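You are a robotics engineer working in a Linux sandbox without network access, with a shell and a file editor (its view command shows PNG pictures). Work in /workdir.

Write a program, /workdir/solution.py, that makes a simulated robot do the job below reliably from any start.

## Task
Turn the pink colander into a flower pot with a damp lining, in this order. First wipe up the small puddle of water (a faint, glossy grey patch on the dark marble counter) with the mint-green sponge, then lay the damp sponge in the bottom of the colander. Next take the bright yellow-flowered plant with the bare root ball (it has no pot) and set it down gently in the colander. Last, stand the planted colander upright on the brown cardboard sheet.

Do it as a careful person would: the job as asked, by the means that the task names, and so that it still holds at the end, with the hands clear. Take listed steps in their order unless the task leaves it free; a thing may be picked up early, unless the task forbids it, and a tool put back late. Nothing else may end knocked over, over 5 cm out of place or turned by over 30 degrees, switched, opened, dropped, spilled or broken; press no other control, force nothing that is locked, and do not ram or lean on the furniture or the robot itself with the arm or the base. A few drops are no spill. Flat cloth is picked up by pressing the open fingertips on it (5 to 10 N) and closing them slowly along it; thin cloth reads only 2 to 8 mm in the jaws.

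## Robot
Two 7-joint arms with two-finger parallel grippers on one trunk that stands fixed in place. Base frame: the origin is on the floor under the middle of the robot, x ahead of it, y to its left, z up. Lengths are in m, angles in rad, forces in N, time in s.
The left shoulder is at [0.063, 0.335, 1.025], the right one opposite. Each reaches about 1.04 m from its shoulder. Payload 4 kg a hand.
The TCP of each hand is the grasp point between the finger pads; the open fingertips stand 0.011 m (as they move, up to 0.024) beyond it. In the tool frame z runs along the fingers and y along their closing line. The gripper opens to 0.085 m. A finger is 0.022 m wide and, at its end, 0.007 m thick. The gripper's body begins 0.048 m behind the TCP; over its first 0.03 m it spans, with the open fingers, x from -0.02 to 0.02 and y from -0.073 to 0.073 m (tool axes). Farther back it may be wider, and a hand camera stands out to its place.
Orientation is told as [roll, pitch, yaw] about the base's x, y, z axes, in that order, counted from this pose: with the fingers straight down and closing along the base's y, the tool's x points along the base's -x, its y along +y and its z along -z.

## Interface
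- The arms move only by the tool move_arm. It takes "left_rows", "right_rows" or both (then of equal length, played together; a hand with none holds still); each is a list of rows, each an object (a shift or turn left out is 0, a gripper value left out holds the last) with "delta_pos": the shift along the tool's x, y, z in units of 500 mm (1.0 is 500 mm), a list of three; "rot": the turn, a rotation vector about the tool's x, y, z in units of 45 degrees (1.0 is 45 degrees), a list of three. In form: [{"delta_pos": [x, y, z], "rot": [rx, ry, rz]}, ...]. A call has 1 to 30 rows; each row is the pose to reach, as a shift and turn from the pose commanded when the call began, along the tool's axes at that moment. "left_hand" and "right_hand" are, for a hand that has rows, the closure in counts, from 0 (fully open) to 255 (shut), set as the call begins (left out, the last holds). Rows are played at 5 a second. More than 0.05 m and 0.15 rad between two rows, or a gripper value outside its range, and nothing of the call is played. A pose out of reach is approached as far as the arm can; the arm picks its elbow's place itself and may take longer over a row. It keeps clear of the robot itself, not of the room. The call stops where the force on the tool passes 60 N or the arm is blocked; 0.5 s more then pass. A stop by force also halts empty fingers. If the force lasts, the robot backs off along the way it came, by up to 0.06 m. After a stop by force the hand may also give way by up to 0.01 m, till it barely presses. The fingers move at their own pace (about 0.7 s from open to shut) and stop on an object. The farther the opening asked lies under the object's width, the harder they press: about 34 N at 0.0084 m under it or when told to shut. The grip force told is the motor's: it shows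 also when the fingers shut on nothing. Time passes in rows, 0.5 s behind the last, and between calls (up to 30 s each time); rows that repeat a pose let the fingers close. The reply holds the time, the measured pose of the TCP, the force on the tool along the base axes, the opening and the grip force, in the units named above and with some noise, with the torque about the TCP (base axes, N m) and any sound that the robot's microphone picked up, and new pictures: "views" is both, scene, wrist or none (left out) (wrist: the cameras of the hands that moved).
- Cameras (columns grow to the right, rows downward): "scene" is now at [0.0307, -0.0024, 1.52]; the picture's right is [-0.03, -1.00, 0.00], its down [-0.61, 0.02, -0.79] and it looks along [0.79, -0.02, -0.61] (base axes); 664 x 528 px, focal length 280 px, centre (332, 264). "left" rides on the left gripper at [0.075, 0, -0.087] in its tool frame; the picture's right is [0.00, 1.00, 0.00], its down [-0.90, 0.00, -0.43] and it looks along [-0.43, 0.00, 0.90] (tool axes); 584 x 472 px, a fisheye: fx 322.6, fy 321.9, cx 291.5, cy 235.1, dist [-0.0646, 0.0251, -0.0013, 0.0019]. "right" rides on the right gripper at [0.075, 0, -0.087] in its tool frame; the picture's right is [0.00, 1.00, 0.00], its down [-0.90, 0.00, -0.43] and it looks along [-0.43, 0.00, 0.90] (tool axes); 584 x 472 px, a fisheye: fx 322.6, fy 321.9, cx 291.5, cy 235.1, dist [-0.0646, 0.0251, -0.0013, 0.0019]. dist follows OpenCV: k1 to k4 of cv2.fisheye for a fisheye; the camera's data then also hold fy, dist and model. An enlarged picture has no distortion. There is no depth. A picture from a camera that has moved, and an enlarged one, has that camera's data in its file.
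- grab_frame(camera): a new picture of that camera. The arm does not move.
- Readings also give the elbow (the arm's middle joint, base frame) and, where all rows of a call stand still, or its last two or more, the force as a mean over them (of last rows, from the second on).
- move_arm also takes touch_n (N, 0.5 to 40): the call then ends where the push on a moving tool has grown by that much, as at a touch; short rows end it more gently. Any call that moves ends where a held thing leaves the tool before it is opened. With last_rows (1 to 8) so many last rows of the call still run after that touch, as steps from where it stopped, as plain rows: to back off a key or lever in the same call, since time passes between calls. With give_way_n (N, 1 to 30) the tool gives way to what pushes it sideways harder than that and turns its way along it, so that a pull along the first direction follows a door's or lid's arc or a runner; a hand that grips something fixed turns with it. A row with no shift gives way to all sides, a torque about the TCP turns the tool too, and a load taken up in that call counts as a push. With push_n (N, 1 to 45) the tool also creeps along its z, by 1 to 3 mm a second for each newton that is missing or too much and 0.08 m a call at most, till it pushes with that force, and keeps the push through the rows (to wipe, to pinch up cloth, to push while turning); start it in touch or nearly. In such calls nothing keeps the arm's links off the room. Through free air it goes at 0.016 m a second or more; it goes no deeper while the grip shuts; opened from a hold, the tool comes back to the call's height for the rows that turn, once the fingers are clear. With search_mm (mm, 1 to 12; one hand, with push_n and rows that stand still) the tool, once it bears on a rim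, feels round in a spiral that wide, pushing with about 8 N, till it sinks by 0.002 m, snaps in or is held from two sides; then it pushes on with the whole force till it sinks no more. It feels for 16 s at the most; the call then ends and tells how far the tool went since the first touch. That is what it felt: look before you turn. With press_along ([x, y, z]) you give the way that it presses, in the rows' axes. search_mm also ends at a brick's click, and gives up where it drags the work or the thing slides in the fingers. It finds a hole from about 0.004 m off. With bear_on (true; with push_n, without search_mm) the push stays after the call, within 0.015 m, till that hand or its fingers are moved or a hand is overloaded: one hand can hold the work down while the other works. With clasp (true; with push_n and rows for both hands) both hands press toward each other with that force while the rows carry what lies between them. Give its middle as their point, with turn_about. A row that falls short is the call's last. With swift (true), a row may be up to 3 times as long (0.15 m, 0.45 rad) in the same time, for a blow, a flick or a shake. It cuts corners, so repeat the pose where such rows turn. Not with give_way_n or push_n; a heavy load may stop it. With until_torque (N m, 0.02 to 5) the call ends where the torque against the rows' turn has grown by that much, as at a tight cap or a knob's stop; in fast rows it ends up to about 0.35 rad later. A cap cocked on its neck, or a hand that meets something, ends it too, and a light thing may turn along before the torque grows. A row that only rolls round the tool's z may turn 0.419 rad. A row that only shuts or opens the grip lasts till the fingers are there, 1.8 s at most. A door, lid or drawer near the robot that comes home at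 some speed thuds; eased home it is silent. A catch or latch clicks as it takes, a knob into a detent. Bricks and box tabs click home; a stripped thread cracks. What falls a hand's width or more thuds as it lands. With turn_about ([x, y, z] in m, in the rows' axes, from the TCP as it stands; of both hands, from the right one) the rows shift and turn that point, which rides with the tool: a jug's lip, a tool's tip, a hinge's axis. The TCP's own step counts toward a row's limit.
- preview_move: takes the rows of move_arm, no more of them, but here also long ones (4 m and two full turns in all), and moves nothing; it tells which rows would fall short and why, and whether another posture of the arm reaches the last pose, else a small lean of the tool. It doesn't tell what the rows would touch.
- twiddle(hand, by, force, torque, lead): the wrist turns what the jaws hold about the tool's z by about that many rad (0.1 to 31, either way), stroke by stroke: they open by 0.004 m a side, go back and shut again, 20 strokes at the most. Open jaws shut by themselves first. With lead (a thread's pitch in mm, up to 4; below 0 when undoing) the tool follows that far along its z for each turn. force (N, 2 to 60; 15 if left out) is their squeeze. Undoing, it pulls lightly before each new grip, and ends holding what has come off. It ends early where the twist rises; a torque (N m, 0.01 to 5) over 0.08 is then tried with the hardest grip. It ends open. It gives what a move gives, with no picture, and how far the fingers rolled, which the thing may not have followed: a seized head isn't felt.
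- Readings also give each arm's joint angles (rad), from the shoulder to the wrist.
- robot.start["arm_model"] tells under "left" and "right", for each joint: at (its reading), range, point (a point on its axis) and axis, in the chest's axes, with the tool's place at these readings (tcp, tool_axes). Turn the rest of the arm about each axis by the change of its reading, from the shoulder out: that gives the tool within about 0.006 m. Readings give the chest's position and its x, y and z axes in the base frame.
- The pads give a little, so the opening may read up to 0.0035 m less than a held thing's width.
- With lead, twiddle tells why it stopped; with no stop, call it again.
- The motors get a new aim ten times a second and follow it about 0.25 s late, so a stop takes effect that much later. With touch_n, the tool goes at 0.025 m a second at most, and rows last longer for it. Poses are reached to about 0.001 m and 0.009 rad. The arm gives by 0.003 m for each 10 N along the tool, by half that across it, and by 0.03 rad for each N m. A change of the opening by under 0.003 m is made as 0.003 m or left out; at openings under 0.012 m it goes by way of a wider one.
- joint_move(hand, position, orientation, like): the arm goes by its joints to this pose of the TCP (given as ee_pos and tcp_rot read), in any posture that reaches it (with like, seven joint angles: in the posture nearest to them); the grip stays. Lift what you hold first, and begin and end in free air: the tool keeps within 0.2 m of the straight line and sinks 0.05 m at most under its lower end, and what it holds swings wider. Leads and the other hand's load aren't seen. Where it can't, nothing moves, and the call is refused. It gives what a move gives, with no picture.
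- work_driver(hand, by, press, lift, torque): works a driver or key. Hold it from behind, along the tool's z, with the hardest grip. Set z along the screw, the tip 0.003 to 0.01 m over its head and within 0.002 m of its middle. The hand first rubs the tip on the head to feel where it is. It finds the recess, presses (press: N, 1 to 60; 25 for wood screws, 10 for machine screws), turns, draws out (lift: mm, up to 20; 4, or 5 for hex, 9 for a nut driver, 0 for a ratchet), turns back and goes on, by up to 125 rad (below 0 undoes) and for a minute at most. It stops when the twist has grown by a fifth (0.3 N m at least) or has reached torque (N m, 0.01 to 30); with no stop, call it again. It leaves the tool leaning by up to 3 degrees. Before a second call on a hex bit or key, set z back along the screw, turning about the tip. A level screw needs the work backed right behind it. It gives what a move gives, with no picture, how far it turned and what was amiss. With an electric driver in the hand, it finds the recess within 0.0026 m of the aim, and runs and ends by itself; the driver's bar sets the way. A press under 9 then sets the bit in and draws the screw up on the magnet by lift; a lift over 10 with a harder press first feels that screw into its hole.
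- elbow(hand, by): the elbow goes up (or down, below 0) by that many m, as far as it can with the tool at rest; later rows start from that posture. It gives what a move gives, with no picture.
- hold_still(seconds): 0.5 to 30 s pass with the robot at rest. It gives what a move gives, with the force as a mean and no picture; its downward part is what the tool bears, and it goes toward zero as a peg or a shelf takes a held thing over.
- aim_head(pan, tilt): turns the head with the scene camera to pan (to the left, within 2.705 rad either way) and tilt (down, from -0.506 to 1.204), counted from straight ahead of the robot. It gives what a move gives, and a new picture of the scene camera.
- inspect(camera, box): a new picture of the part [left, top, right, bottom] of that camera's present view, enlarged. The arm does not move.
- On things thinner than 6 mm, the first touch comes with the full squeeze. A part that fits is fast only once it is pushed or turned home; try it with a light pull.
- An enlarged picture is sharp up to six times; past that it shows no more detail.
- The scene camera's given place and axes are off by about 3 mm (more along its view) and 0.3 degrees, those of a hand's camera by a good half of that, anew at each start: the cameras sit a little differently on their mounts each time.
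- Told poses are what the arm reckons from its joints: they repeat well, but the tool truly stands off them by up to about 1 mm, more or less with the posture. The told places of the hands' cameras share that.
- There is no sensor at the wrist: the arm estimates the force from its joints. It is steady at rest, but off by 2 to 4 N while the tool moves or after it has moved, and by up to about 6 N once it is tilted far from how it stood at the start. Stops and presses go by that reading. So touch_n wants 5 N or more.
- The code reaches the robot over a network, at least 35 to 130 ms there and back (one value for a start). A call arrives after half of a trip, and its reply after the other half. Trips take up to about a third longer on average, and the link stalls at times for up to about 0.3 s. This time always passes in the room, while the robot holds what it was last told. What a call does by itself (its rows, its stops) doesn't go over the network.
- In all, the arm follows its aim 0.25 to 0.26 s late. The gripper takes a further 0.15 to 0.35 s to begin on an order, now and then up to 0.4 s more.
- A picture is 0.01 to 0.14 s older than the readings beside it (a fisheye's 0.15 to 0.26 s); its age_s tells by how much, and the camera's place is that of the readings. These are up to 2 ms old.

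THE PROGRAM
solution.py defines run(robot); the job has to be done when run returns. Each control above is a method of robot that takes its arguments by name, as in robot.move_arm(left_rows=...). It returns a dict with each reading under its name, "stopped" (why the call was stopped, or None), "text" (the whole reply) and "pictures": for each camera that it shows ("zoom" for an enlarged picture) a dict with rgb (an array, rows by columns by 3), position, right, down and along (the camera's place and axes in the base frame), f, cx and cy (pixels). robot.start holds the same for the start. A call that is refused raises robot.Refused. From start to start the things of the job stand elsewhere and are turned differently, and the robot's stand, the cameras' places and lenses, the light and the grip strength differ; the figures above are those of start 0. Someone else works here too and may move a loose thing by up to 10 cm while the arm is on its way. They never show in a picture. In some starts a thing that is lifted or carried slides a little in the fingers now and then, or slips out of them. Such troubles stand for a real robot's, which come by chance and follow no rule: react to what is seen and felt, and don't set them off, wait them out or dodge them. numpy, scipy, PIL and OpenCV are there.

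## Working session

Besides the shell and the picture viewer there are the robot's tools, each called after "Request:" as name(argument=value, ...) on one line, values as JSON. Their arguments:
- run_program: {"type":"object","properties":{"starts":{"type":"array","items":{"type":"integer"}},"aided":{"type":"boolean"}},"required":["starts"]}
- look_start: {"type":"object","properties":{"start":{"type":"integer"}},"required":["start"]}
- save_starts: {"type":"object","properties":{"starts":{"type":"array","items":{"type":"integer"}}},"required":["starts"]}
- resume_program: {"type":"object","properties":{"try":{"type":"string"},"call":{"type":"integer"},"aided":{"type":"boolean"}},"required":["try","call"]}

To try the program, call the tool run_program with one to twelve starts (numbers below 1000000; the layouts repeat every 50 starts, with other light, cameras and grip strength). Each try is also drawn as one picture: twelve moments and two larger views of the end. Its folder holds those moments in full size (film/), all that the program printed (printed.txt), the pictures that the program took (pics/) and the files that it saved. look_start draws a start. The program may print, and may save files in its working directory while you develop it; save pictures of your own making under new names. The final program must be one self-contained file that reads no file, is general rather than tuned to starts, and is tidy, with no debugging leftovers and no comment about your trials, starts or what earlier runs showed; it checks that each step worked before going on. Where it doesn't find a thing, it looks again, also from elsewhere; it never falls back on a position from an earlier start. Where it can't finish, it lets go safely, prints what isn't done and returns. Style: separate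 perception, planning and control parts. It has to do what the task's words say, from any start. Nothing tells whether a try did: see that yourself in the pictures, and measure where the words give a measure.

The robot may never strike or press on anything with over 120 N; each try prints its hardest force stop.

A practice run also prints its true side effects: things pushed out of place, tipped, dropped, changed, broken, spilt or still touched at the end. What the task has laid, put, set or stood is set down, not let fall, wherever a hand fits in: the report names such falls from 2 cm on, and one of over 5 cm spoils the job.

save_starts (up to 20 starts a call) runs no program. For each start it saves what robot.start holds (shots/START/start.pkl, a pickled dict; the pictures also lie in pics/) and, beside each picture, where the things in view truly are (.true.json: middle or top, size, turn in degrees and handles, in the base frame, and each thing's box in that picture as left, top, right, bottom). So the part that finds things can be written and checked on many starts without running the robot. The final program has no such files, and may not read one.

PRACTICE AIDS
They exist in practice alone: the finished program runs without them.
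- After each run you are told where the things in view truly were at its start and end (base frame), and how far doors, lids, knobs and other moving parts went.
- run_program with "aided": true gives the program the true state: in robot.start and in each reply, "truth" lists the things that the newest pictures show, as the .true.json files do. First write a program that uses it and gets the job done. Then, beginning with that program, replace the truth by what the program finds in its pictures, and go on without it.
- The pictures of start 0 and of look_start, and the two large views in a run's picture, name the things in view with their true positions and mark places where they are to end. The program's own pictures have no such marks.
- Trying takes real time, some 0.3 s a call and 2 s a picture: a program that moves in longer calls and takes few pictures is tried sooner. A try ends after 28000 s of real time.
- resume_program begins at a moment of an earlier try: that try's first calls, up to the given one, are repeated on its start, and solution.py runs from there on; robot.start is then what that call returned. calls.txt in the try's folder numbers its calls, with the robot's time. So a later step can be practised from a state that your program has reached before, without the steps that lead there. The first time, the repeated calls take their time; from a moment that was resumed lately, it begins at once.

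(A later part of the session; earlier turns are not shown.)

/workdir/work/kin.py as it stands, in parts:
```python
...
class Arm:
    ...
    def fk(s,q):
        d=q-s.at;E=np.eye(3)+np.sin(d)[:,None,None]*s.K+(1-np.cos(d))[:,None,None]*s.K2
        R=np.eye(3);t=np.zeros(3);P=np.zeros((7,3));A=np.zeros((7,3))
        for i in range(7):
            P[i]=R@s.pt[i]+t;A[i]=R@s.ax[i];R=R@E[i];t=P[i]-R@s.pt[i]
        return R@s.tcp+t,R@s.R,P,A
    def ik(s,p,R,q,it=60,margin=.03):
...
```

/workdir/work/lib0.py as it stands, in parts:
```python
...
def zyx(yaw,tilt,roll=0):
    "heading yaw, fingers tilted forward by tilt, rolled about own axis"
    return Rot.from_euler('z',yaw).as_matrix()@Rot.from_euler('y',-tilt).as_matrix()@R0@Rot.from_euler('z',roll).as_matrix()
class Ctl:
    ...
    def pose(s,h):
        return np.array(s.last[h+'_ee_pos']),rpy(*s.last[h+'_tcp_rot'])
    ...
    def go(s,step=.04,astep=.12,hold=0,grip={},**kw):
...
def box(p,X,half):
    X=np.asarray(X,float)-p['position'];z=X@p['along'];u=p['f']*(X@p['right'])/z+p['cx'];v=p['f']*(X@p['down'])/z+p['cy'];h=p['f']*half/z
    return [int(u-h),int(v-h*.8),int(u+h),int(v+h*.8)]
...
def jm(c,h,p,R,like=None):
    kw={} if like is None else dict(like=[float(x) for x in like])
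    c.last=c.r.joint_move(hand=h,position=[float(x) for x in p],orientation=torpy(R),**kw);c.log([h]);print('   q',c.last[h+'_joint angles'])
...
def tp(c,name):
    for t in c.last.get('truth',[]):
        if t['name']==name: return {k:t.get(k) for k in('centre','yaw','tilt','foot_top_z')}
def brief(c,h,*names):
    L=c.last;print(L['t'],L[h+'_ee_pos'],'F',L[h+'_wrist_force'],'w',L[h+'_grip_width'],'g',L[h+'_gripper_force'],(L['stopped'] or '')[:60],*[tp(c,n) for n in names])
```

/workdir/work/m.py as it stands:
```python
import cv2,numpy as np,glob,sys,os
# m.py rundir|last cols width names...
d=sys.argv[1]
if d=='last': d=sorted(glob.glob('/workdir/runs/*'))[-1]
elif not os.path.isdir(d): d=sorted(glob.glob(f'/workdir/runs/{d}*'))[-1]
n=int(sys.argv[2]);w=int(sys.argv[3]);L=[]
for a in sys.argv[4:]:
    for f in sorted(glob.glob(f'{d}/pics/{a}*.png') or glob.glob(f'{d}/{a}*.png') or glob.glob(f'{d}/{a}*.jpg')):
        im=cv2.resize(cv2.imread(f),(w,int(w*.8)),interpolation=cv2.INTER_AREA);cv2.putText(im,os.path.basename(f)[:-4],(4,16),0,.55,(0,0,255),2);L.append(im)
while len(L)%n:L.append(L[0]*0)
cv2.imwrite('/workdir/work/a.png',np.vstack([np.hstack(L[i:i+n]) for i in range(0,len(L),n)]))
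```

Request:
resume_program(try="007_start10", call=43, aided=true)

```text
start 10: the program ran to its end; ended at 128 s after 16 calls; force stops 0; side effects: kalanchoe yellow was dropped, not set down; picture: runs/009_start10/film.png
truly, at the start (base frame, m): mint sponge middle [0.5, -0.37, 0.922]; colander middle [0.478, 0.005, 0.976], turned 77.0 degrees; yellow kalanchoe middle [0.572, 0.413, 1.023], turned 158.0 degrees; spray card top [0.871, 0.134, 0.913], turned 98.0 degrees
truly, at the end (base frame, m): mint sponge middle [0.474, 0.002, 0.963]; colander middle [0.476, 0.002, 0.976], turned 78.0 degrees; yellow kalanchoe middle [0.714, 0.418, 0.956], turned -131.0 degrees; spray card top [0.871, 0.134, 0.913], turned 98.0 degrees; nursery pot middle [0.514, 0.585, 0.958], turned 90.0 degrees; cream kalanchoe middle [0.501, 0.698, 1.032], turned 90.0 degrees; nursery pot middle [0.514, 0.696, 0.958], turned 90.0 degrees
truly, parts that move: plant mister trigger turns from 0 (shut) to 20 (open) degrees: -0 at the start, -0 to -0 on the way, -0 at the end
t_top_z': [0.91, 1.042]}
[-0.05, -0.29, 0.05] [0.06, -0.2, 0.0]
113.4 [0.4714, -0.0029, 1.0637] F [-0.4, -1.0, -1.0] w 0.0215 g 0.1  {'centre': [0.714, 0.418, 0.956], 'yaw': -131.0, 'tilt': 80, 'foot_top_z': [0.862, 1.05]} {'centre': [0.478, 0.005, 0.963], 'yaw': None, 'tilt': None, 'foot_top_z': None} {'centre': [0.478, 0.005, 0.976], 'yaw': 77.0, 'tilt': 0, 'foot_top_z': [0.91, 1.042]}
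[-0.38, -0.78, -0.81] [0.15, -0.34, 0.02]
115.1 [0.4697, -0.0021, 1.0601] F [0.3, -1.0, -0.3] w 0.0215 g 0.1  {'centre': [0.714, 0.418, 0.956], 'yaw': -131.0, 'tilt': 80, 'foot_top_z': [0.862, 1.05]} {'centre': [0.478, 0.005, 0.963], 'yaw': None, 'tilt': None, 'foot_top_z': None} {'centre': [0.478, 0.005, 0.976], 'yaw': 77.0, 'tilt': 0, 'foot_top_z': [0.91, 1.042]}
[0.33, -0.98, -0.34] [0.13, -0.28, 0.18]
116.9 [0.4712, -0.0017, 1.0578] F [-0.8, -0.9, 4.6] w 0.0215 g 0.1  {'centre': [0.714, 0.418, 0.956], 'yaw': -131.0, 'tilt': 80, 'foot_top_z': [0.862, 1.05]} {'centre': [0.478, 0.005, 0.963], 'yaw': None, 'tilt': None, 'foot_top_z': None} {'centre': [0.478, 0.005, 0.976], 'yaw': 77.0, 'tilt': 0, 'foot_top_z': [0.91, 1.042]}
[-0.55, -0.92, 4.58] [-0.29, 0.21, 0.04]
118.7 [0.4703, -0.0024, 1.053] F [-0.3, -0.5, 7.7] w 0.0215 g 0.0  {'centre': [0.714, 0.418, 0.956], 'yaw': -131.0, 'tilt': 80, 'foot_top_z': [0.862, 1.05]} {'centre': [0.476, 0.004, 0.965], 'yaw': None, 'tilt': None, 'foot_top_z': None} {'centre': [0.476, 0.003, 0.979], 'yaw': 77.0, 'tilt': 2, 'foot_top_z': [0.905, 1.052]}
[-0.7, -1.4, 7.9] [-0.67, 0.37, 0.02]
122.9 [0.4717, -0.0007, 1.0549] F [0.7, -0.5, -0.7] w 0.085 g 0.0  {'centre': [0.714, 0.418, 0.956], 'yaw': -131.0, 'tilt': 80, 'foot_top_z': [0.862, 1.05]} {'centre': [0.478, 0.004, 0.963], 'yaw': None, 'tilt': None, 'foot_top_z': None} {'centre': [0.478, 0.004, 0.976], 'yaw': 77.0, 'tilt': 0, 'foot_top_z': [0.91, 1.042]}
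124.8 [0.4445, -0.0297, 1.0627] F [0.7, 0.4, -0.4] w 0.085 g 0.0  {'centre': [0.714, 0.418, 0.956], 'yaw': -131.0, 'tilt': 80, 'foot_top_z': [0.862, 1.05]} {'centre': [0.474, 0.002, 0.963], 'yaw': None, 'tilt': None, 'foot_top_z': None} {'centre': [0.476, 0.002, 0.976], 'yaw': 78.0, 'tilt': 0, 'foot_top_z': [0.91, 1.042]}
127.8 [0.3718, -0.2, 1.207] F [0.1, -0.2, 0.0] w 0.085 g 0.1  {'centre': [0.714, 0.418, 0.956], 'yaw': -131.0, 'tilt': 80, 'foot_top_z': [0.862, 1.05]} {'centre': [0.474, 0.002, 0.963], 'yaw': None, 'tilt': None, 'foot_top_z': None} {'centre': [0.476, 0.002, 0.976], 'yaw': 78.0, 'tilt': 0, 'foot_top_z': [0.91, 1.042]}
```

```bash
cd /workdir; d=$(ls -d runs/*|tail -1); sed "s/'centre'://g;s/'foot_top_z'://g;s/'//g" $d/printed.txt;echo; ls $d/pics | grep png | tr '\n' ' '
```

```text
98.0 [0.5692, 0.417, 1.1198] F [0.6, 0.7, -2.7] w 0.0215 g 0.0 stopped in row 5 (right hand): the held thing left the tool; { [0.588, 0.438, 1.131], yaw: 137.0, tilt: 21,  [0.999, 1.262]}
103.0 [0.4713, -0.0022, 1.1595] F [1.3, -1.8, 0.1] w 0.0215 g 0.1  { [0.714, 0.418, 0.956], yaw: -131.0, tilt: 80,  [0.862, 1.05]}
[2.503, 0.157, 2.175, 2.246, 1.114, -0.538, -1.014]
105.4 [0.4705, -0.0024, 1.0901] F [1.2, -1.5, -0.4] w 0.0215 g 0.1  { [0.714, 0.418, 0.956], yaw: -131.0, tilt: 80,  [0.862, 1.05]} { [0.478, 0.005, 0.963], yaw: None, tilt: None,  None} { [0.478, 0.005, 0.976], yaw: 77.0, tilt: 0,  [0.91, 1.042]}
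[0.93, -0.95, -0.54] [0.22, -0.27, 0.32]
107.8 [0.4708, -0.0027, 1.0801] F [-0.2, -1.3, -0.8] w 0.0215 g 0.0  { [0.714, 0.418, 0.956], yaw: -131.0, tilt: 80,  [0.862, 1.05]} { [0.478, 0.005, 0.963], yaw: None, tilt: None,  None} { [0.478, 0.005, 0.976], yaw: 77.0, tilt: 0,  [0.91, 1.042]}
[0.17, -1.24, -0.74] [0.22, -0.27, 0.07]
110.0 [0.4709, -0.0019, 1.0723] F [0.5, -1.8, -0.5] w 0.0215 g 0.0  { [0.714, 0.418, 0.956], yaw: -131.0, tilt: 80,  [0.862, 1.05]} { [0.478, 0.005, 0.963], yaw: None, tilt: None,  None} { [0.478, 0.005, 0.976], yaw: 77.0, tilt: 0,  [0.91, 1.042]}
[0.48, -1.78, -0.53] [0.07, -0.13, 0.18]
111.8 [0.4703, -0.0021, 1.0679] F [-0.2, -0.3, 0.2] w 0.0215 g 0.0  { [0.714, 0.418, 0.956], yaw: -131.0, tilt: 80,  [0.862, 1.05]} { [0.478, 0.005, 0.963], yaw: None, tilt: None,  None} { [0.478, 0.005, 0.976], yaw: 77.0, tilt: 0,  [0.91, 1.042]}
[-0.05, -0.29, 0.05] [0.06, -0.2, 0.0]
113.4 [0.4714, -0.0029, 1.0637] F [-0.4, -1.0, -1.0] w 0.0215 g 0.1  { [0.714, 0.418, 0.956], yaw: -131.0, tilt: 80,  [0.862, 1.05]} { [0.478, 0.005, 0.963], yaw: None, tilt: None,  None} { [0.478, 0.005, 0.976], yaw: 77.0, tilt: 0,  [0.91, 1.042]}
[-0.38, -0.78, -0.81] [0.15, -0.34, 0.02]
115.1 [0.4697, -0.0021, 1.0601] F [0.3, -1.0, -0.3] w 0.0215 g 0.1  { [0.714, 0.418, 0.956], yaw: -131.0, tilt: 80,  [0.862, 1.05]} { [0.478, 0.005, 0.963], yaw: None, tilt: None,  None} { [0.478, 0.005, 0.976], yaw: 77.0, tilt: 0,  [0.91, 1.042]}
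[0.33, -0.98, -0.34] [0.13, -0.28, 0.18]
116.9 [0.4712, -0.0017, 1.0578] F [-0.8, -0.9, 4.6] w 0.0215 g 0.1  { [0.714, 0.418, 0.956], yaw: -131.0, tilt: 80,  [0.862, 1.05]} { [0.478, 0.005, 0.963], yaw: None, tilt: None,  None} { [0.478, 0.005, 0.976], yaw: 77.0, tilt: 0,  [0.91, 1.042]}
[-0.55, -0.92, 4.58] [-0.29, 0.21, 0.04]
118.7 [0.4703, -0.0024, 1.053] F [-0.3, -0.5, 7.7] w 0.0215 g 0.0  { [0.714, 0.418, 0.956], yaw: -131.0, tilt: 80,  [0.862, 1.05]} { [0.476, 0.004, 0.965], yaw: None, tilt: None,  None} { [0.476, 0.003, 0.979], yaw: 77.0, tilt: 2,  [0.905, 1.052]}
[-0.7, -1.4, 7.9] [-0.67, 0.37, 0.02]
122.9 [0.4717, -0.0007, 1.0549] F [0.7, -0.5, -0.7] w 0.085 g 0.0  { [0.714, 0.418, 0.956], yaw: -131.0, tilt: 80,  [0.862, 1.05]} { [0.478, 0.004, 0.963], yaw: None, tilt: None,  None} { [0.478, 0.004, 0.976], yaw: 77.0, tilt: 0,  [0.91, 1.042]}
124.8 [0.4445, -0.0297, 1.0627] F [0.7, 0.4, -0.4] w 0.085 g 0.0  { [0.714, 0.418, 0.956], yaw: -131.0, tilt: 80,  [0.862, 1.05]} { [0.474, 0.002, 0.963], yaw: None, tilt: None,  None} { [0.476, 0.002, 0.976], yaw: 78.0, tilt: 0,  [0.91, 1.042]}
127.8 [0.3718, -0.2, 1.207] F [0.1, -0.2, 0.0] w 0.085 g 0.1  { [0.714, 0.418, 0.956], yaw: -131.0, tilt: 80,  [0.862, 1.05]} { [0.474, 0.002, 0.963], yaw: None, tilt: None,  None} { [0.476, 0.002, 0.976], yaw: 78.0, tilt: 0,  [0.91, 1.042]}

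062_right.png 062_scene.png 076_scene.png 077_zoom.png 079_right.png 079_scene.png 080_right.png 080_scene.png 081_zoom.png 
```

```bash
cd /workdir; python3 - <<'E'
s=open('work/lib0.py').read()
s=s.replace("return {k:t.get(k) for k in('centre','yaw','tilt','foot_top_z')}","return ' '.join(str(t[k]) for k in('centre','yaw','tilt') if k in t)+' |'")
open('work/lib0.py','w').write(s)
E
cat > work/e1.py <<'E'
def run(robot):
    c=Ctl(robot);c.log=lambda h:None
    co=np.array([.478,.005,0]);K='yellow kalanchoe';S='mint sponge';C='colander';pl=np.array([.5737,.4227,.999])
    G=zyx(np.radians(40),np.radians(80),np.pi);a=G[:,2]
    c.go(right=(pl-.10*a,G),step=.02,hold=1,views='wrist');brief(c,'right',K);print(c.last['right_joint angles'])
    c.go(right=(pl-.05*a,G),step=.02,hold=1,views='wrist');brief(c,'right',K)
    c.go(right=(pl-.004*a,G),step=.006,hold=2,views='wrist');brief(c,'right',K)
    c.go(right=(None,None),grip={'right':255},hold=6);brief(c,'right',K)
    p,_=c.pose('right')
    c.go(right=(p+[0,0,.02],G),step=.006,hold=2,views='wrist');brief(c,'right',K)
    c.go(right=([p[0],p[1],1.16],G),step=.02);brief(c,'right',K)
    G=zyx(np.radians(75),np.radians(80),np.pi);a=G[:,2]
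    q=co-.004*a
    c.go(right=([q[0],q[1],1.16],G),step=.025,hold=2);brief(c,'right',K);print(c.last['right_joint angles'])
    G=zyx(np.radians(110),np.radians(72),np.pi);a=G[:,2];q=co+.004*a
    for z in (1.14,1.09,1.075,1.07,1.066,1.062,1.058):
        c.go(right=([q[0],q[1],z],G),step=.015 if z>1.072 else .002,hold=3);brief(c,'right',K,S,C);print(c.last['right_mean force'],c.last['right_torque'])
        if c.last['right_mean force'][2]>1.5:break
    robot.inspect(camera='scene',box=box(robot.grab_frame(camera='scene')['pictures']['scene'],co+[0,0,1.05],.2))
    c.go(right=(None,None),grip={'right':0},hold=4);brief(c,'right',K,S,C)
    p,G=c.pose('right')
    c.go(right=(p-.1*a+[0,0,.01],G),step=.01,hold=2,views='wrist');brief(c,'right',K,S,C)
    c.go(right=(p-.15*a+[0,-.1,.1],G),step=.03,hold=2,views='both');brief(c,'right',K,S,C)
    robot.inspect(camera='scene',box=box(c.last['pictures']['scene'],co+[0,0,1.05],.2))
E
cat work/lib0.py work/e1.py > solution.py
```

```text
(no output)
```

Request:
resume_program(try="007_start10", call=37, aided=true)

```text
start 10: the program ran to its end; ended at 114 s after 14 calls; force stops 0; side effects: none; picture: runs/010_start10/film.png
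truly, at the start (base frame, m): mint sponge middle [0.5, -0.37, 0.922]; colander middle [0.478, 0.005, 0.976], turned 77.0 degrees; yellow kalanchoe middle [0.572, 0.413, 1.023], turned 158.0 degrees; spray card top [0.871, 0.134, 0.913], turned 98.0 degrees
truly, at the end (base frame, m): mint sponge middle [0.478, 0.005, 0.963]; colander middle [0.478, 0.005, 0.976], turned 77.0 degrees; yellow kalanchoe middle [0.765, 0.431, 0.966], turned -173.0 degrees; spray card top [0.871, 0.134, 0.913], turned 98.0 degrees; nursery pot middle [0.514, 0.585, 0.958], turned 90.0 degrees; cream kalanchoe middle [0.501, 0.698, 1.032], turned 90.0 degrees; nursery pot middle [0.514, 0.696, 0.958], turned 90.0 degrees
truly, parts that move: plant mister trigger turns from 0 (shut) to 20 (open) degrees: -0 at the start, -0 to -0 on the way, -0 at the end
86.6 [0.4977, 0.3603, 1.0165] F [1.2, -1.2, -0.6] w 0.085 g 0.0  [0.572, 0.413, 1.023] 158.0 0 |
[1.667, 1.028, 0.909, 1.546, -0.386, -0.405, -0.443]
88.3 [0.5371, 0.3902, 1.0076] F [0.1, -0.3, 0.1] w 0.085 g 0.1  [0.572, 0.413, 1.023] 158.0 0 |
91.0 [0.5699, 0.4198, 1.0] F [0.0, -0.9, 1.7] w 0.085 g 0.2  [0.577, 0.419, 1.023] 158.0 0 |
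94.4 [0.5691, 0.4225, 1.0021] F [0.8, 1.4, 2.6] w 0.0238 g 44.8  [0.574, 0.423, 1.023] 147.0 1 |
96.2 [0.5701, 0.4203, 1.0196] F [1.5, -0.6, -2.4] w 0.0207 g 45.6  [0.574, 0.421, 1.041] 135.0 4 |
98.4 [0.5698, 0.4218, 1.1595] F [1.3, -1.9, -3.9] w 0.0203 g 44.9  [0.575, 0.423, 1.183] 136.0 10 |
101.0 [0.5225, 0.2121, 1.1611] F [0.1, -1.3, 1.4] w 0.0 g 35.6 stopped in row 10 (right hand): the held thing left the tool [0.776, 0.417, 0.967] -128.0 77 |
[0.852, 0.407, 0.119, 1.841, 0.49, -0.565, -0.426]
105.0 [0.4768, 0.0085, 1.1407] F [2.6, -0.2, 4.5] w 0.0 g 36.4  [0.765, 0.431, 0.966] -173.0 79 | [0.478, 0.005, 0.963] | [0.478, 0.005, 0.976] 77.0 0 |
[2.56, -0.46, 4.28] [-0.29, -0.27, 0.44]
107.9 [0.4768, 0.0085, 1.1407] F [2.5, -0.2, 4.6] w 0.085 g 0.2  [0.765, 0.431, 0.966] -173.0 79 | [0.478, 0.005, 0.963] | [0.478, 0.005, 0.976] 77.0 0 |
111.1 [0.5091, -0.081, 1.1811] F [2.2, 1.6, 1.7] w 0.085 g 0.0  [0.765, 0.431, 0.966] -173.0 79 | [0.478, 0.005, 0.963] | [0.478, 0.005, 0.976] 77.0 0 |
113.4 [0.5258, -0.2256, 1.2866] F [2.5, -0.1, 3.3] w 0.085 g 0.0  [0.765, 0.431, 0.966] -173.0 79 | [0.478, 0.005, 0.963] | [0.478, 0.005, 0.976] 77.0 0 |
```

```bash
cd /workdir; d=$(ls -d runs/*|tail -1); head -12 $d/printed.txt;echo; ls $d/pics | grep png | tr '\n' ' '
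```

```text
86.6 [0.4977, 0.3603, 1.0165] F [1.2, -1.2, -0.6] w 0.085 g 0.0  [0.572, 0.413, 1.023] 158.0 0 |
[1.667, 1.028, 0.909, 1.546, -0.386, -0.405, -0.443]
88.3 [0.5371, 0.3902, 1.0076] F [0.1, -0.3, 0.1] w 0.085 g 0.1  [0.572, 0.413, 1.023] 158.0 0 |
91.0 [0.5699, 0.4198, 1.0] F [0.0, -0.9, 1.7] w 0.085 g 0.2  [0.577, 0.419, 1.023] 158.0 0 |
94.4 [0.5691, 0.4225, 1.0021] F [0.8, 1.4, 2.6] w 0.0238 g 44.8  [0.574, 0.423, 1.023] 147.0 1 |
96.2 [0.5701, 0.4203, 1.0196] F [1.5, -0.6, -2.4] w 0.0207 g 45.6  [0.574, 0.421, 1.041] 135.0 4 |
98.4 [0.5698, 0.4218, 1.1595] F [1.3, -1.9, -3.9] w 0.0203 g 44.9  [0.575, 0.423, 1.183] 136.0 10 |
101.0 [0.5225, 0.2121, 1.1611] F [0.1, -1.3, 1.4] w 0.0 g 35.6 stopped in row 10 (right hand): the held thing left the tool [0.776, 0.417, 0.967] -128.0 77 |
[0.852, 0.407, 0.119, 1.841, 0.49, -0.565, -0.426]
105.0 [0.4768, 0.0085, 1.1407] F [2.6, -0.2, 4.5] w 0.0 g 36.4  [0.765, 0.431, 0.966] -173.0 79 | [0.478, 0.005, 0.963] | [0.478, 0.005, 0.976] 77.0 0 |
[2.56, -0.46, 4.28] [-0.29, -0.27, 0.44]
107.9 [0.4768, 0.0085, 1.1407] F [2.5, -0.2, 4.6] w 0.085 g 0.2  [0.765, 0.431, 0.966] -173.0 79 | [0.478, 0.005, 0.963] | [0.478, 0.005, 0.976] 77.0 0 |

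053_right.png 053_scene.png 054_right.png 055_right.png 057_right.png 060_right.png 065_scene.png 066_zoom.png 068_right.png 070_right.png 070_scene.png 071_zoom.png 
```

```bash
cd /workdir; python3 work/m.py last 2 640 054_right 055_right 057_right 060_right; python3 -c "
import cv2;a=cv2.imread('work/a.png');cv2.imwrite('work/a.png',(255*(a/255)**.55).astype('uint8'))"
```

```text
(no output)
```

View /workdir/work/a.png

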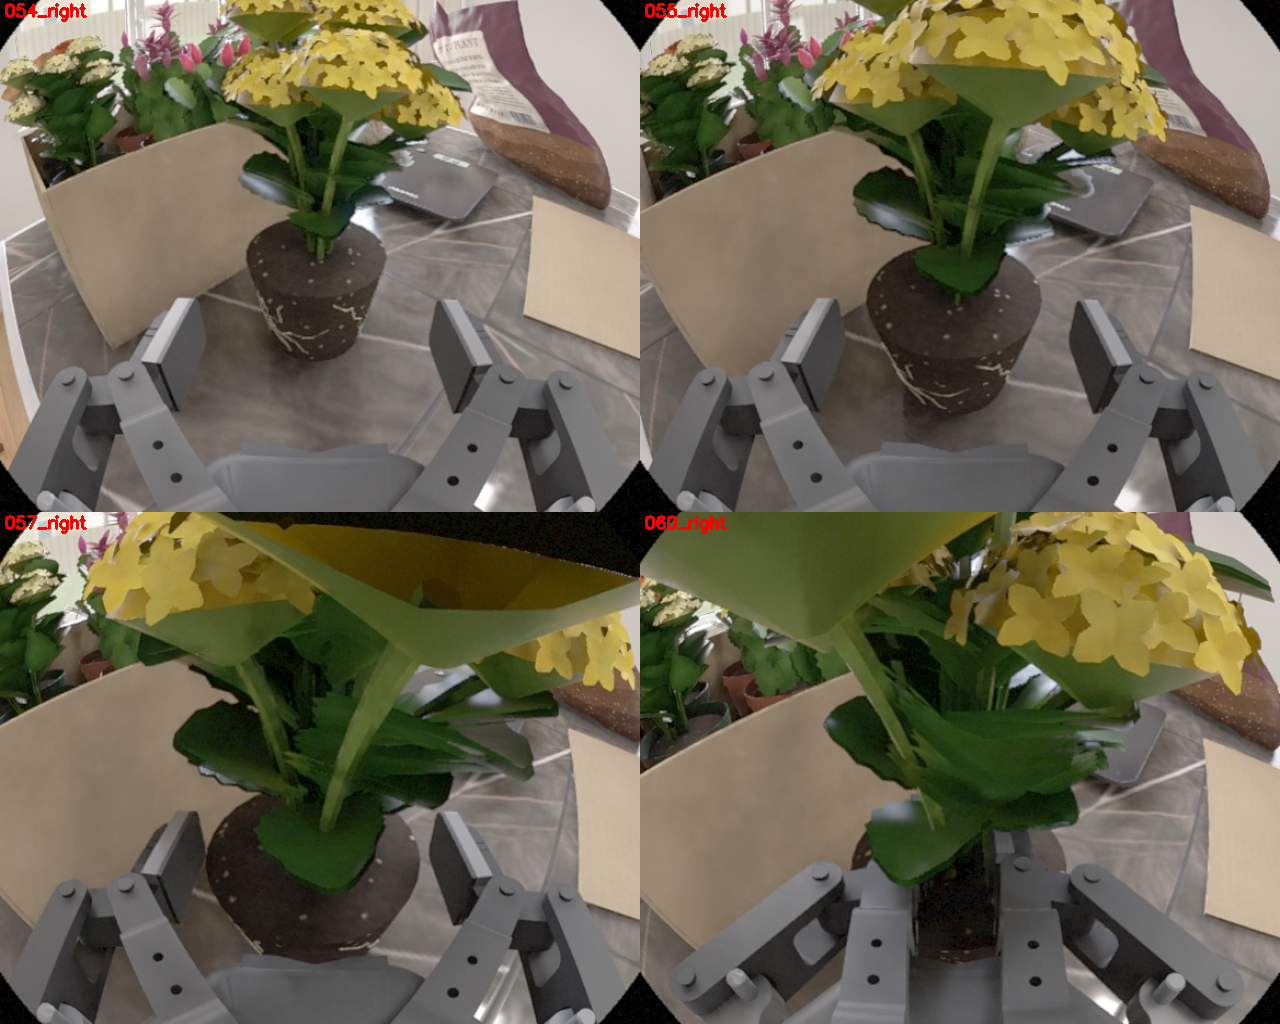

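```bash
cd /workdir; cat > work/e1.py <<'E'
def axis(c):
    for t in c.last['truth']:
        if t['name']=='yellow kalanchoe':
            y=np.radians(t['yaw']);return np.array(t['centre'])+Rot.from_euler('z',y).apply([.002,-.0096,-.024]),t['yaw'],t['tilt']
def run(robot):
    c=Ctl(robot);c.log=lambda h:None
    A=Arm(robot.start,'right')
    jm(c,'left',[.22,.55,1.25],zyx(0,0,np.pi),[0,0,0,1.3,0,1.8,0])
    robot.aim_head(pan=0.3,tilt=.8)
    pl,_,_=axis(c);pl[2]=.999
    H0,H1=np.radians(35),np.radians(65);TH=np.radians(86)
    G=zyx(H0,TH,np.pi);a=G[:,2]
    p=pl-.1*a+[0,0,.22];q,ok=A.ik(p,G,[1.1,.6,.2,1.6,.3,-.5,-.4]);print(q,ok)
    jm(c,'right',p,G,q)
    def rep(tag):
        x,y,t=axis(c);p,R=c.pose('right');d=R.T@(x-p);L=c.last
        print(f"  {tag}: ax {np.round(d*1000).astype(int)} rel {(np.degrees(np.arctan2(-R[1,2],-R[0,2]))-y)%360:.0f} tilt {t} w{L['right_grip_width']} g{L['right_gripper_force']} {(L['stopped'] or '')[:50]}",end='')
        return t
    for k in range(12):
        G=zyx(H0,TH,np.pi);a=G[:,2];pl,_,_=axis(c);pl[2]=.999
        c.go(right=(pl-.07*a,G),step=.03,hold=1)
        c.go(right=(pl+.002*a,G),step=.008,hold=1);rep('in')
        c.go(right=(None,None),grip={'right':215},hold=4);rep('shut')
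        c.go(right=(pl+[0,0,.018],G),step=.006);rep('up')
        G=zyx(H1,TH-.17,np.pi)
        c.go(right=(pl+[-.06,-.03,.018],G),step=.02,astep=.06)
        c.go(right=(pl+[0,0,.018],G),step=.02,hold=3);rep('moved')
        c.go(right=(pl+[0,0,.005],G),step=.004)
        c.go(right=(None,None),grip={'right':0},hold=3)
        c.go(right=(pl-.07*G[:,2],G),step=.012);t=rep('out');print()
        if t>20:break
E
cat work/lib0.py work/kin.py work/e1.py > solution.py
```

```text
(no output)
```

Request:
run_program(starts=[10,8], aided=true)

```text
start 10: the program crashed; ended at 7 s after 3 calls; force stops 0; side effects: none; picture: runs/011_start10/film.png
truly, at the start (base frame, m): mint sponge middle [0.5, -0.37, 0.922]; colander middle [0.478, 0.005, 0.976], turned 77.0 degrees; yellow kalanchoe middle [0.572, 0.413, 1.023], turned 158.0 degrees; spray card top [0.871, 0.134, 0.913], turned 98.0 degrees
truly, at the end (base frame, m): mint sponge middle [0.5, -0.37, 0.922]; colander middle [0.478, 0.005, 0.976], turned 77.0 degrees; yellow kalanchoe middle [0.572, 0.413, 1.023], turned 158.0 degrees; spray card top [0.871, 0.134, 0.913], turned 98.0 degrees; cream kalanchoe middle [0.501, 0.698, 1.032], turned 90.0 degrees; nursery pot middle [0.514, 0.585, 0.958], turned 90.0 degrees; nursery pot middle [0.514, 0.696, 0.958], turned 90.0 degrees
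   q [-0.236, -0.086, 0.625, 1.267, 0.052, 1.941, 0.88]
[ 1.82109988  0.93806759  1.309419    1.31442563 -0.89992006  0.01809383
  0.00527822] True
Traceback (most recent call last):
  File "solution.py", line 95, in run
    jm(c,'right',p,G,q)
    ~~^^^^^^^^^^^^^^^^^
  File "solution.py", line 43, in jm
    c.last=c.r.joint_move(hand=h,position=[float(x) for x in p],orientation=torpy(R),**kw);c.log([h]);print('   q',c.last[h+'_joint angles'])
           ~~~~~~~~~~~~~~^^^^^^^^^^^^^^^^^^^^^^^^^^^^^^^^^^^^^^^^^^^^^^^^^^^^^^^^^^^^^^^^^
Refused: it found no way there; nothing moved

start 8: the program ran to its end; ended at 232 s after 111 calls; force stops 0; side effects: kalanchoe yellow is still touched; picture: runs/011_start8/film.png
truly, at the start (base frame, m): mint sponge middle [0.5, -0.37, 0.922]; colander middle [0.469, -0.07, 0.976], turned -109.0 degrees; yellow kalanchoe middle [0.634, 0.395, 1.023], turned 108.0 degrees; spray card top [0.86, 0.098, 0.913], turned -178.0 degrees
truly, at the end (base frame, m): mint sponge middle [0.5, -0.37, 0.922]; colander middle [0.501, -0.238, 0.976], turned 5.0 degrees; yellow kalanchoe middle [0.393, 0.026, 1.024], turned -76.0 degrees; spray card top [0.86, 0.097, 0.913], turned -178.0 degrees; cream kalanchoe middle [0.501, 0.698, 1.032], turned 90.0 degrees; nursery pot middle [0.514, 0.585, 0.958], turned 90.0 degrees; nursery pot middle [0.514, 0.696, 0.958], turned 90.0 degrees
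truly, parts that move: plant mister trigger turns from 0 (shut) to 20 (open) degrees: -0 at the start, -0 to -0 on the way, -0 at the end
.0208 g35.4   out: ax [-12  -2  11] rel 83 tilt 0 w0.0851 g0.0 stopped in row 4 (right hand): the arm was blocked
  in: ax [ 0  0 -2] rel 53 tilt 0 w0.0851 g0.0   shut: ax [ 0 -2 -1] rel 58 tilt 1 w0.0272 g36.0   up: ax [ 0 -2 -1] rel 58 tilt 1 w0.0275 g35.8   moved: ax [ 2 -2  2] rel 59 tilt 10 w0.0275 g35.7   out: ax [-4  0 52] rel 58 tilt 0 w0.0851 g0.1 
  in: ax [ 1  0 -2] rel 28 tilt 0 w0.0851 g0.1   shut: ax [ 0  0 -2] rel 29 tilt 0 w0.0317 g36.6   up: ax [ 0  0 -1] rel 28 tilt 1 w0.0317 g36.6   moved: ax [1 0 3] rel 29 tilt 10 w0.0317 g37.0   out: ax [-10  16  46] rel 27 tilt 0 w0.0851 g0.1 
  in: ax [ 0  0 -2] rel 357 tilt 0 w0.0851 g0.1   shut: ax [ 0  0 -1] rel 358 tilt 0 w0.0368 g37.5   up: ax [-1  0 -2] rel 357 tilt 0 w0.0368 g36.6   moved: ax [0 0 3] rel 357 tilt 10 w0.0368 g36.7   out: ax [ -4 -23  -9] rel 359 tilt 13 w0.0848 g0.1 stopped in row 6 (right hand): the arm was blocked
  in: ax [ -3 -24 -14] rel 359 tilt 5 w0.0851 g0.7   shut: ax [-2  1 -7] rel 14 tilt 2 w0.0328 g36.5   up: ax [-2  1 -7] rel 14 tilt 2 w0.0328 g37.4   moved: ax [-1  1 -3] rel 14 tilt 10 w0.0328 g36.6   out: ax [-10 -17 -10] rel 16 tilt 9 w0.0851 g0.1 stopped in row 2 (right hand): the arm was blocked
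  in: ax [ -1 -18 -16] rel 360 tilt 0 w0.0851 g0.0   shut: ax [ -2   0 -10] rel 21 tilt 2 w0.0328 g36.6   up: ax [-2  1 -9] rel 21 tilt 2 w0.0328 g36.9   moved: ax [-1  0 -5] rel 21 tilt 9 w0.0328 g37.3   out: ax [ -8 -22  32] rel 318 tilt 6 w0.0848 g0.1 
  in: ax [  0 -19  -1] rel 337 tilt 0 w0.0848 g0.0   shut: ax [ 0 -1  8] rel 341 tilt 1 w0.0365 g37.2   up: ax [ 0 -1  8] rel 340 tilt 1 w0.0365 g37.3   moved: ax [-1 -1 12] rel 340 tilt 10 w0.0365 g37.0   out: ax [ -6 -23   0] rel 339 tilt 14 w0.0851 g0.1 
  in: ax [  0 -25  -4] rel 338 tilt 1 w0.0851 g0.2   shut: ax [ 0 -1  8] rel 338 tilt 1 w0.036 g36.7   up: ax [ 0 -1  8] rel 338 tilt 1 w0.036 g37.1   moved: ax [ 0 -2 13] rel 337 tilt 11 w0.0355 g36.7   out: ax [ -5 -24   0] rel 338 tilt 14 w0.0848 g0.0 
  in: ax [ -2 -25  -6] rel 338 tilt 3 w0.0848 g0.5   shut: ax [ 0 -1  7] rel 334 tilt 1 w0.0355 g36.6   up: ax [ 0 -1  7] rel 334 tilt 1 w0.0352 g37.1   moved: ax [-1 -1 11] rel 334 tilt 10 w0.0352 g36.6   out: ax [ -6 -24   1] rel 330 tilt 15 w0.0851 g0.0 
  in: ax [ -6 -25   2] rel 325 tilt 14 w0.0851 g0.0   shut: ax [-1 -1 16] rel 317 tilt 10 w0.0323 g36.3   up: ax [-1 -1 16] rel 317 tilt 10 w0.0323 g36.8   moved: ax [-2 -1 17] rel 317 tilt 11 w0.0323 g36.2   out: ax [ -6 -25   6] rel 321 tilt 15 w0.0851 g0.1
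```

```bash
cd /workdir; head -8 runs/011_start8/printed.txt
```

```text
   q [-0.199, -0.087, 0.654, 1.267, 0.058, 1.943, 0.869]
[ 1.61037475  0.83431939  1.05177456  1.28643703 -0.6371815  -0.09545915
 -0.07236614] True
   q [1.602, 0.826, 1.03, 1.288, -0.712, -0.103, 0.019]
  in: ax [ 0  1 -1] rel 107 tilt 0 w0.0851 g0.1   shut: ax [ 0 -2 -1] rel 105 tilt 0 w0.024 g36.9   up: ax [-1 -2  0] rel 105 tilt 0 w0.024 g37.0   moved: ax [ 2 -2  4] rel 105 tilt 10 w0.024 g36.8   out: ax [-4 22 -6] rel 113 tilt 11 w0.0848 g0.0 
  in: ax [ 2 40 27] rel 117 tilt 0 w0.0851 g0.3   shut: ax [ 2  5 40] rel 118 tilt 0 w0.0128 g0.4   up: ax [-10   8  51] rel 116 tilt 5 w0.0128 g0.1   moved: ax [-2 50 69] rel 141 tilt 0 w0.0128 g0.1 stopped in row 3 (right hand): the arm was blocked  out: ax [-3 50 40] rel 109 tilt 0 w0.0851 g0.0 stopped in row 3 (right hand): the arm was blocked
  in: ax [1 1 4] rel 80 tilt 0 w0.0851 g0.1   shut: ax [ 0 -1  4] rel 83 tilt 0 w0.0208 g36.0   up: ax [ 0 -1  4] rel 83 tilt 0 w0.0208 g35.5   moved: ax [ 2 -1  8] rel 83 tilt 10 w0.0208 g35.4   out: ax [-12  -2  11] rel 83 tilt 0 w0.0851 g0.0 stopped in row 4 (right hand): the arm was blocked
  in: ax [ 0  0 -2] rel 53 tilt 0 w0.0851 g0.0   shut: ax [ 0 -2 -1] rel 58 tilt 1 w0.0272 g36.0   up: ax [ 0 -2 -1] rel 58 tilt 1 w0.0275 g35.8   moved: ax [ 2 -2  2] rel 59 tilt 10 w0.0275 g35.7   out: ax [-4  0 52] rel 58 tilt 0 w0.0851 g0.1 
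```

View /workdir/runs/011_start8/film.png

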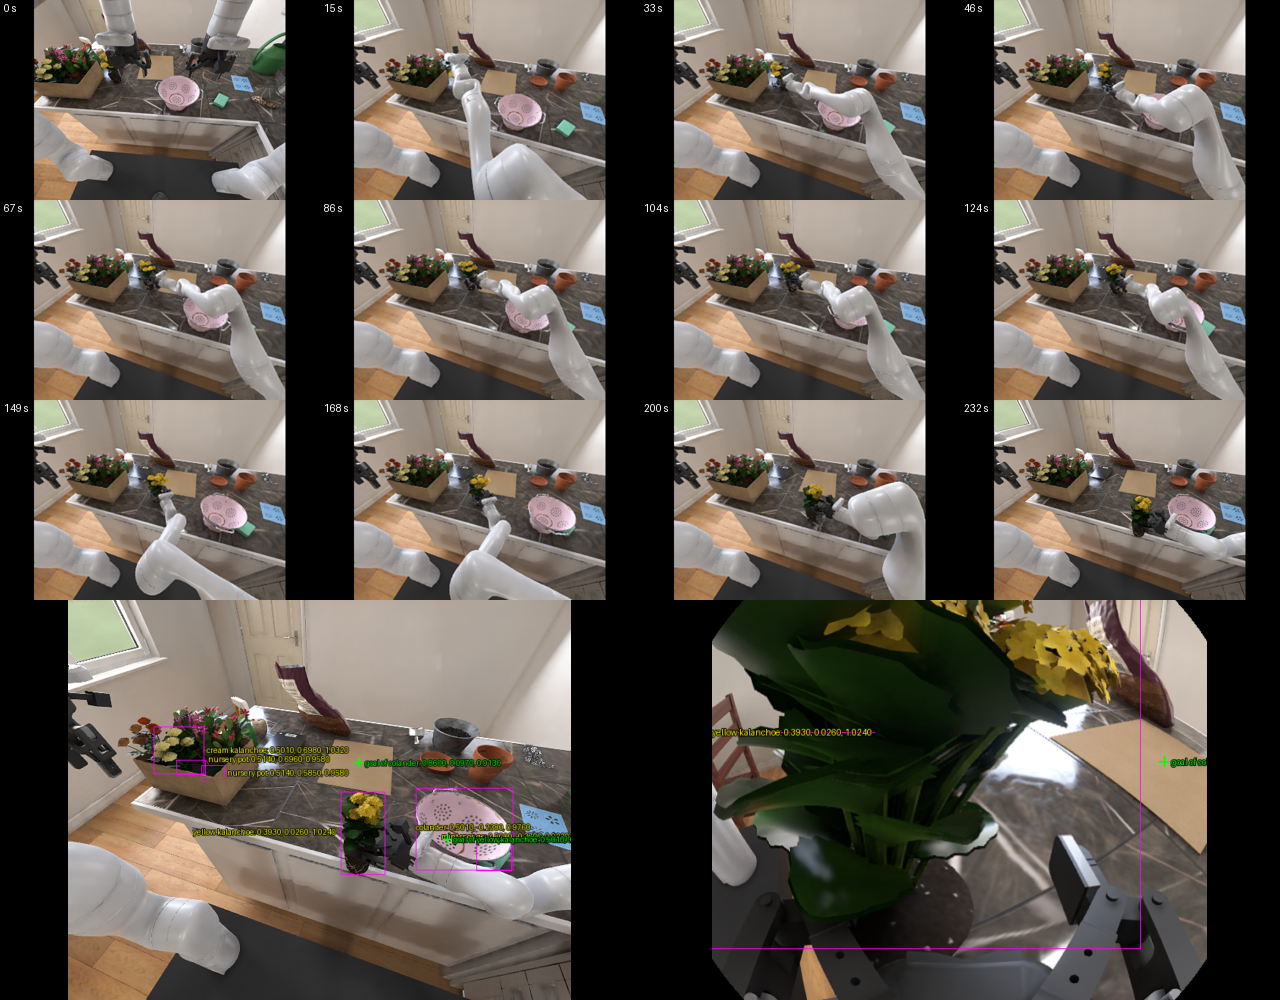

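```bash
cd /workdir; cat >> work/kin.py <<'E'
def posture(a,p,R,seeds=16):
    rng=np.random.default_rng(0);out=[]
    for k in range(seeds):
        q=np.array([rng.uniform(0,1.5),rng.uniform(0,1),rng.uniform(-.5,.8),rng.uniform(1,2.2),rng.uniform(-1.5,1.5),rng.uniform(-1.5,1.5),rng.uniform(-1,1)])
        q,ok=a.ik(p,R,q,margin=.15)
        if ok: out.append((a.fk(q)[2][3][2]-.02*abs(q[6])-.02*abs(q[4]),q))
    return max(out,key=lambda t:t[0])[1] if out else None
E
cat > work/e1.py <<'E'
def axis(c):
    for t in c.last['truth']:
        if t['name']=='yellow kalanchoe':
            y=np.radians(t['yaw']);return np.array(t['centre'])+Rot.from_euler('z',y).apply([.002,-.0096,-.023]),t['yaw'],t['tilt']
def run(robot):
    c=Ctl(robot);c.log=lambda h:None
    A=Arm(robot.start,'right')
    jm(c,'left',[.22,.55,1.25],zyx(0,0,np.pi),[0,0,0,1.3,0,1.8,0])
    robot.aim_head(pan=0.3,tilt=.8)
    pl,_,_=axis(c)
    G=zyx(np.radians(42),np.radians(86),np.pi);a=G[:,2]
    p=pl-.1*a+[0,0,.2];q=posture(A,p,G)
    jm(c,'right',p,G,q)
    def rep(tag):
        x,y,t=axis(c);p,R=c.pose('right');d=R.T@(x-p);L=c.last
        print(f"  {tag}: ax {np.round(d*1000).astype(int)} rel {(np.degrees(np.arctan2(-R[1,2],-R[0,2]))-y)%360:.0f} tilt {t} w{L['right_grip_width']} g{L['right_gripper_force']} Fz{L['right_wrist_force'][2]} {(L['stopped'] or '')[:50]}",end='')
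        return t
    for z in (.084,.092,.10,.11,.12,.13):
        pl,_,_=axis(c);pl[2]=.91+z;print(z,end='')
        c.go(right=(pl-.07*a,G),step=.03)
        c.go(right=(pl,G),step=.012,hold=1);rep('in')
        c.go(right=(None,None),grip={'right':215},hold=3);rep('shut')
        c.go(right=(pl+[0,0,.012],G),step=.006,hold=2);rep('up')
        c.go(right=(pl,G),step=.006)
        c.go(right=(None,None),grip={'right':0},hold=3)
        c.go(right=(pl-.07*a,G),step=.015);t=rep('out');print()
        if t>20:break
E
cat work/lib0.py work/kin.py work/e1.py > solution.py
```

```text
(no output)
```

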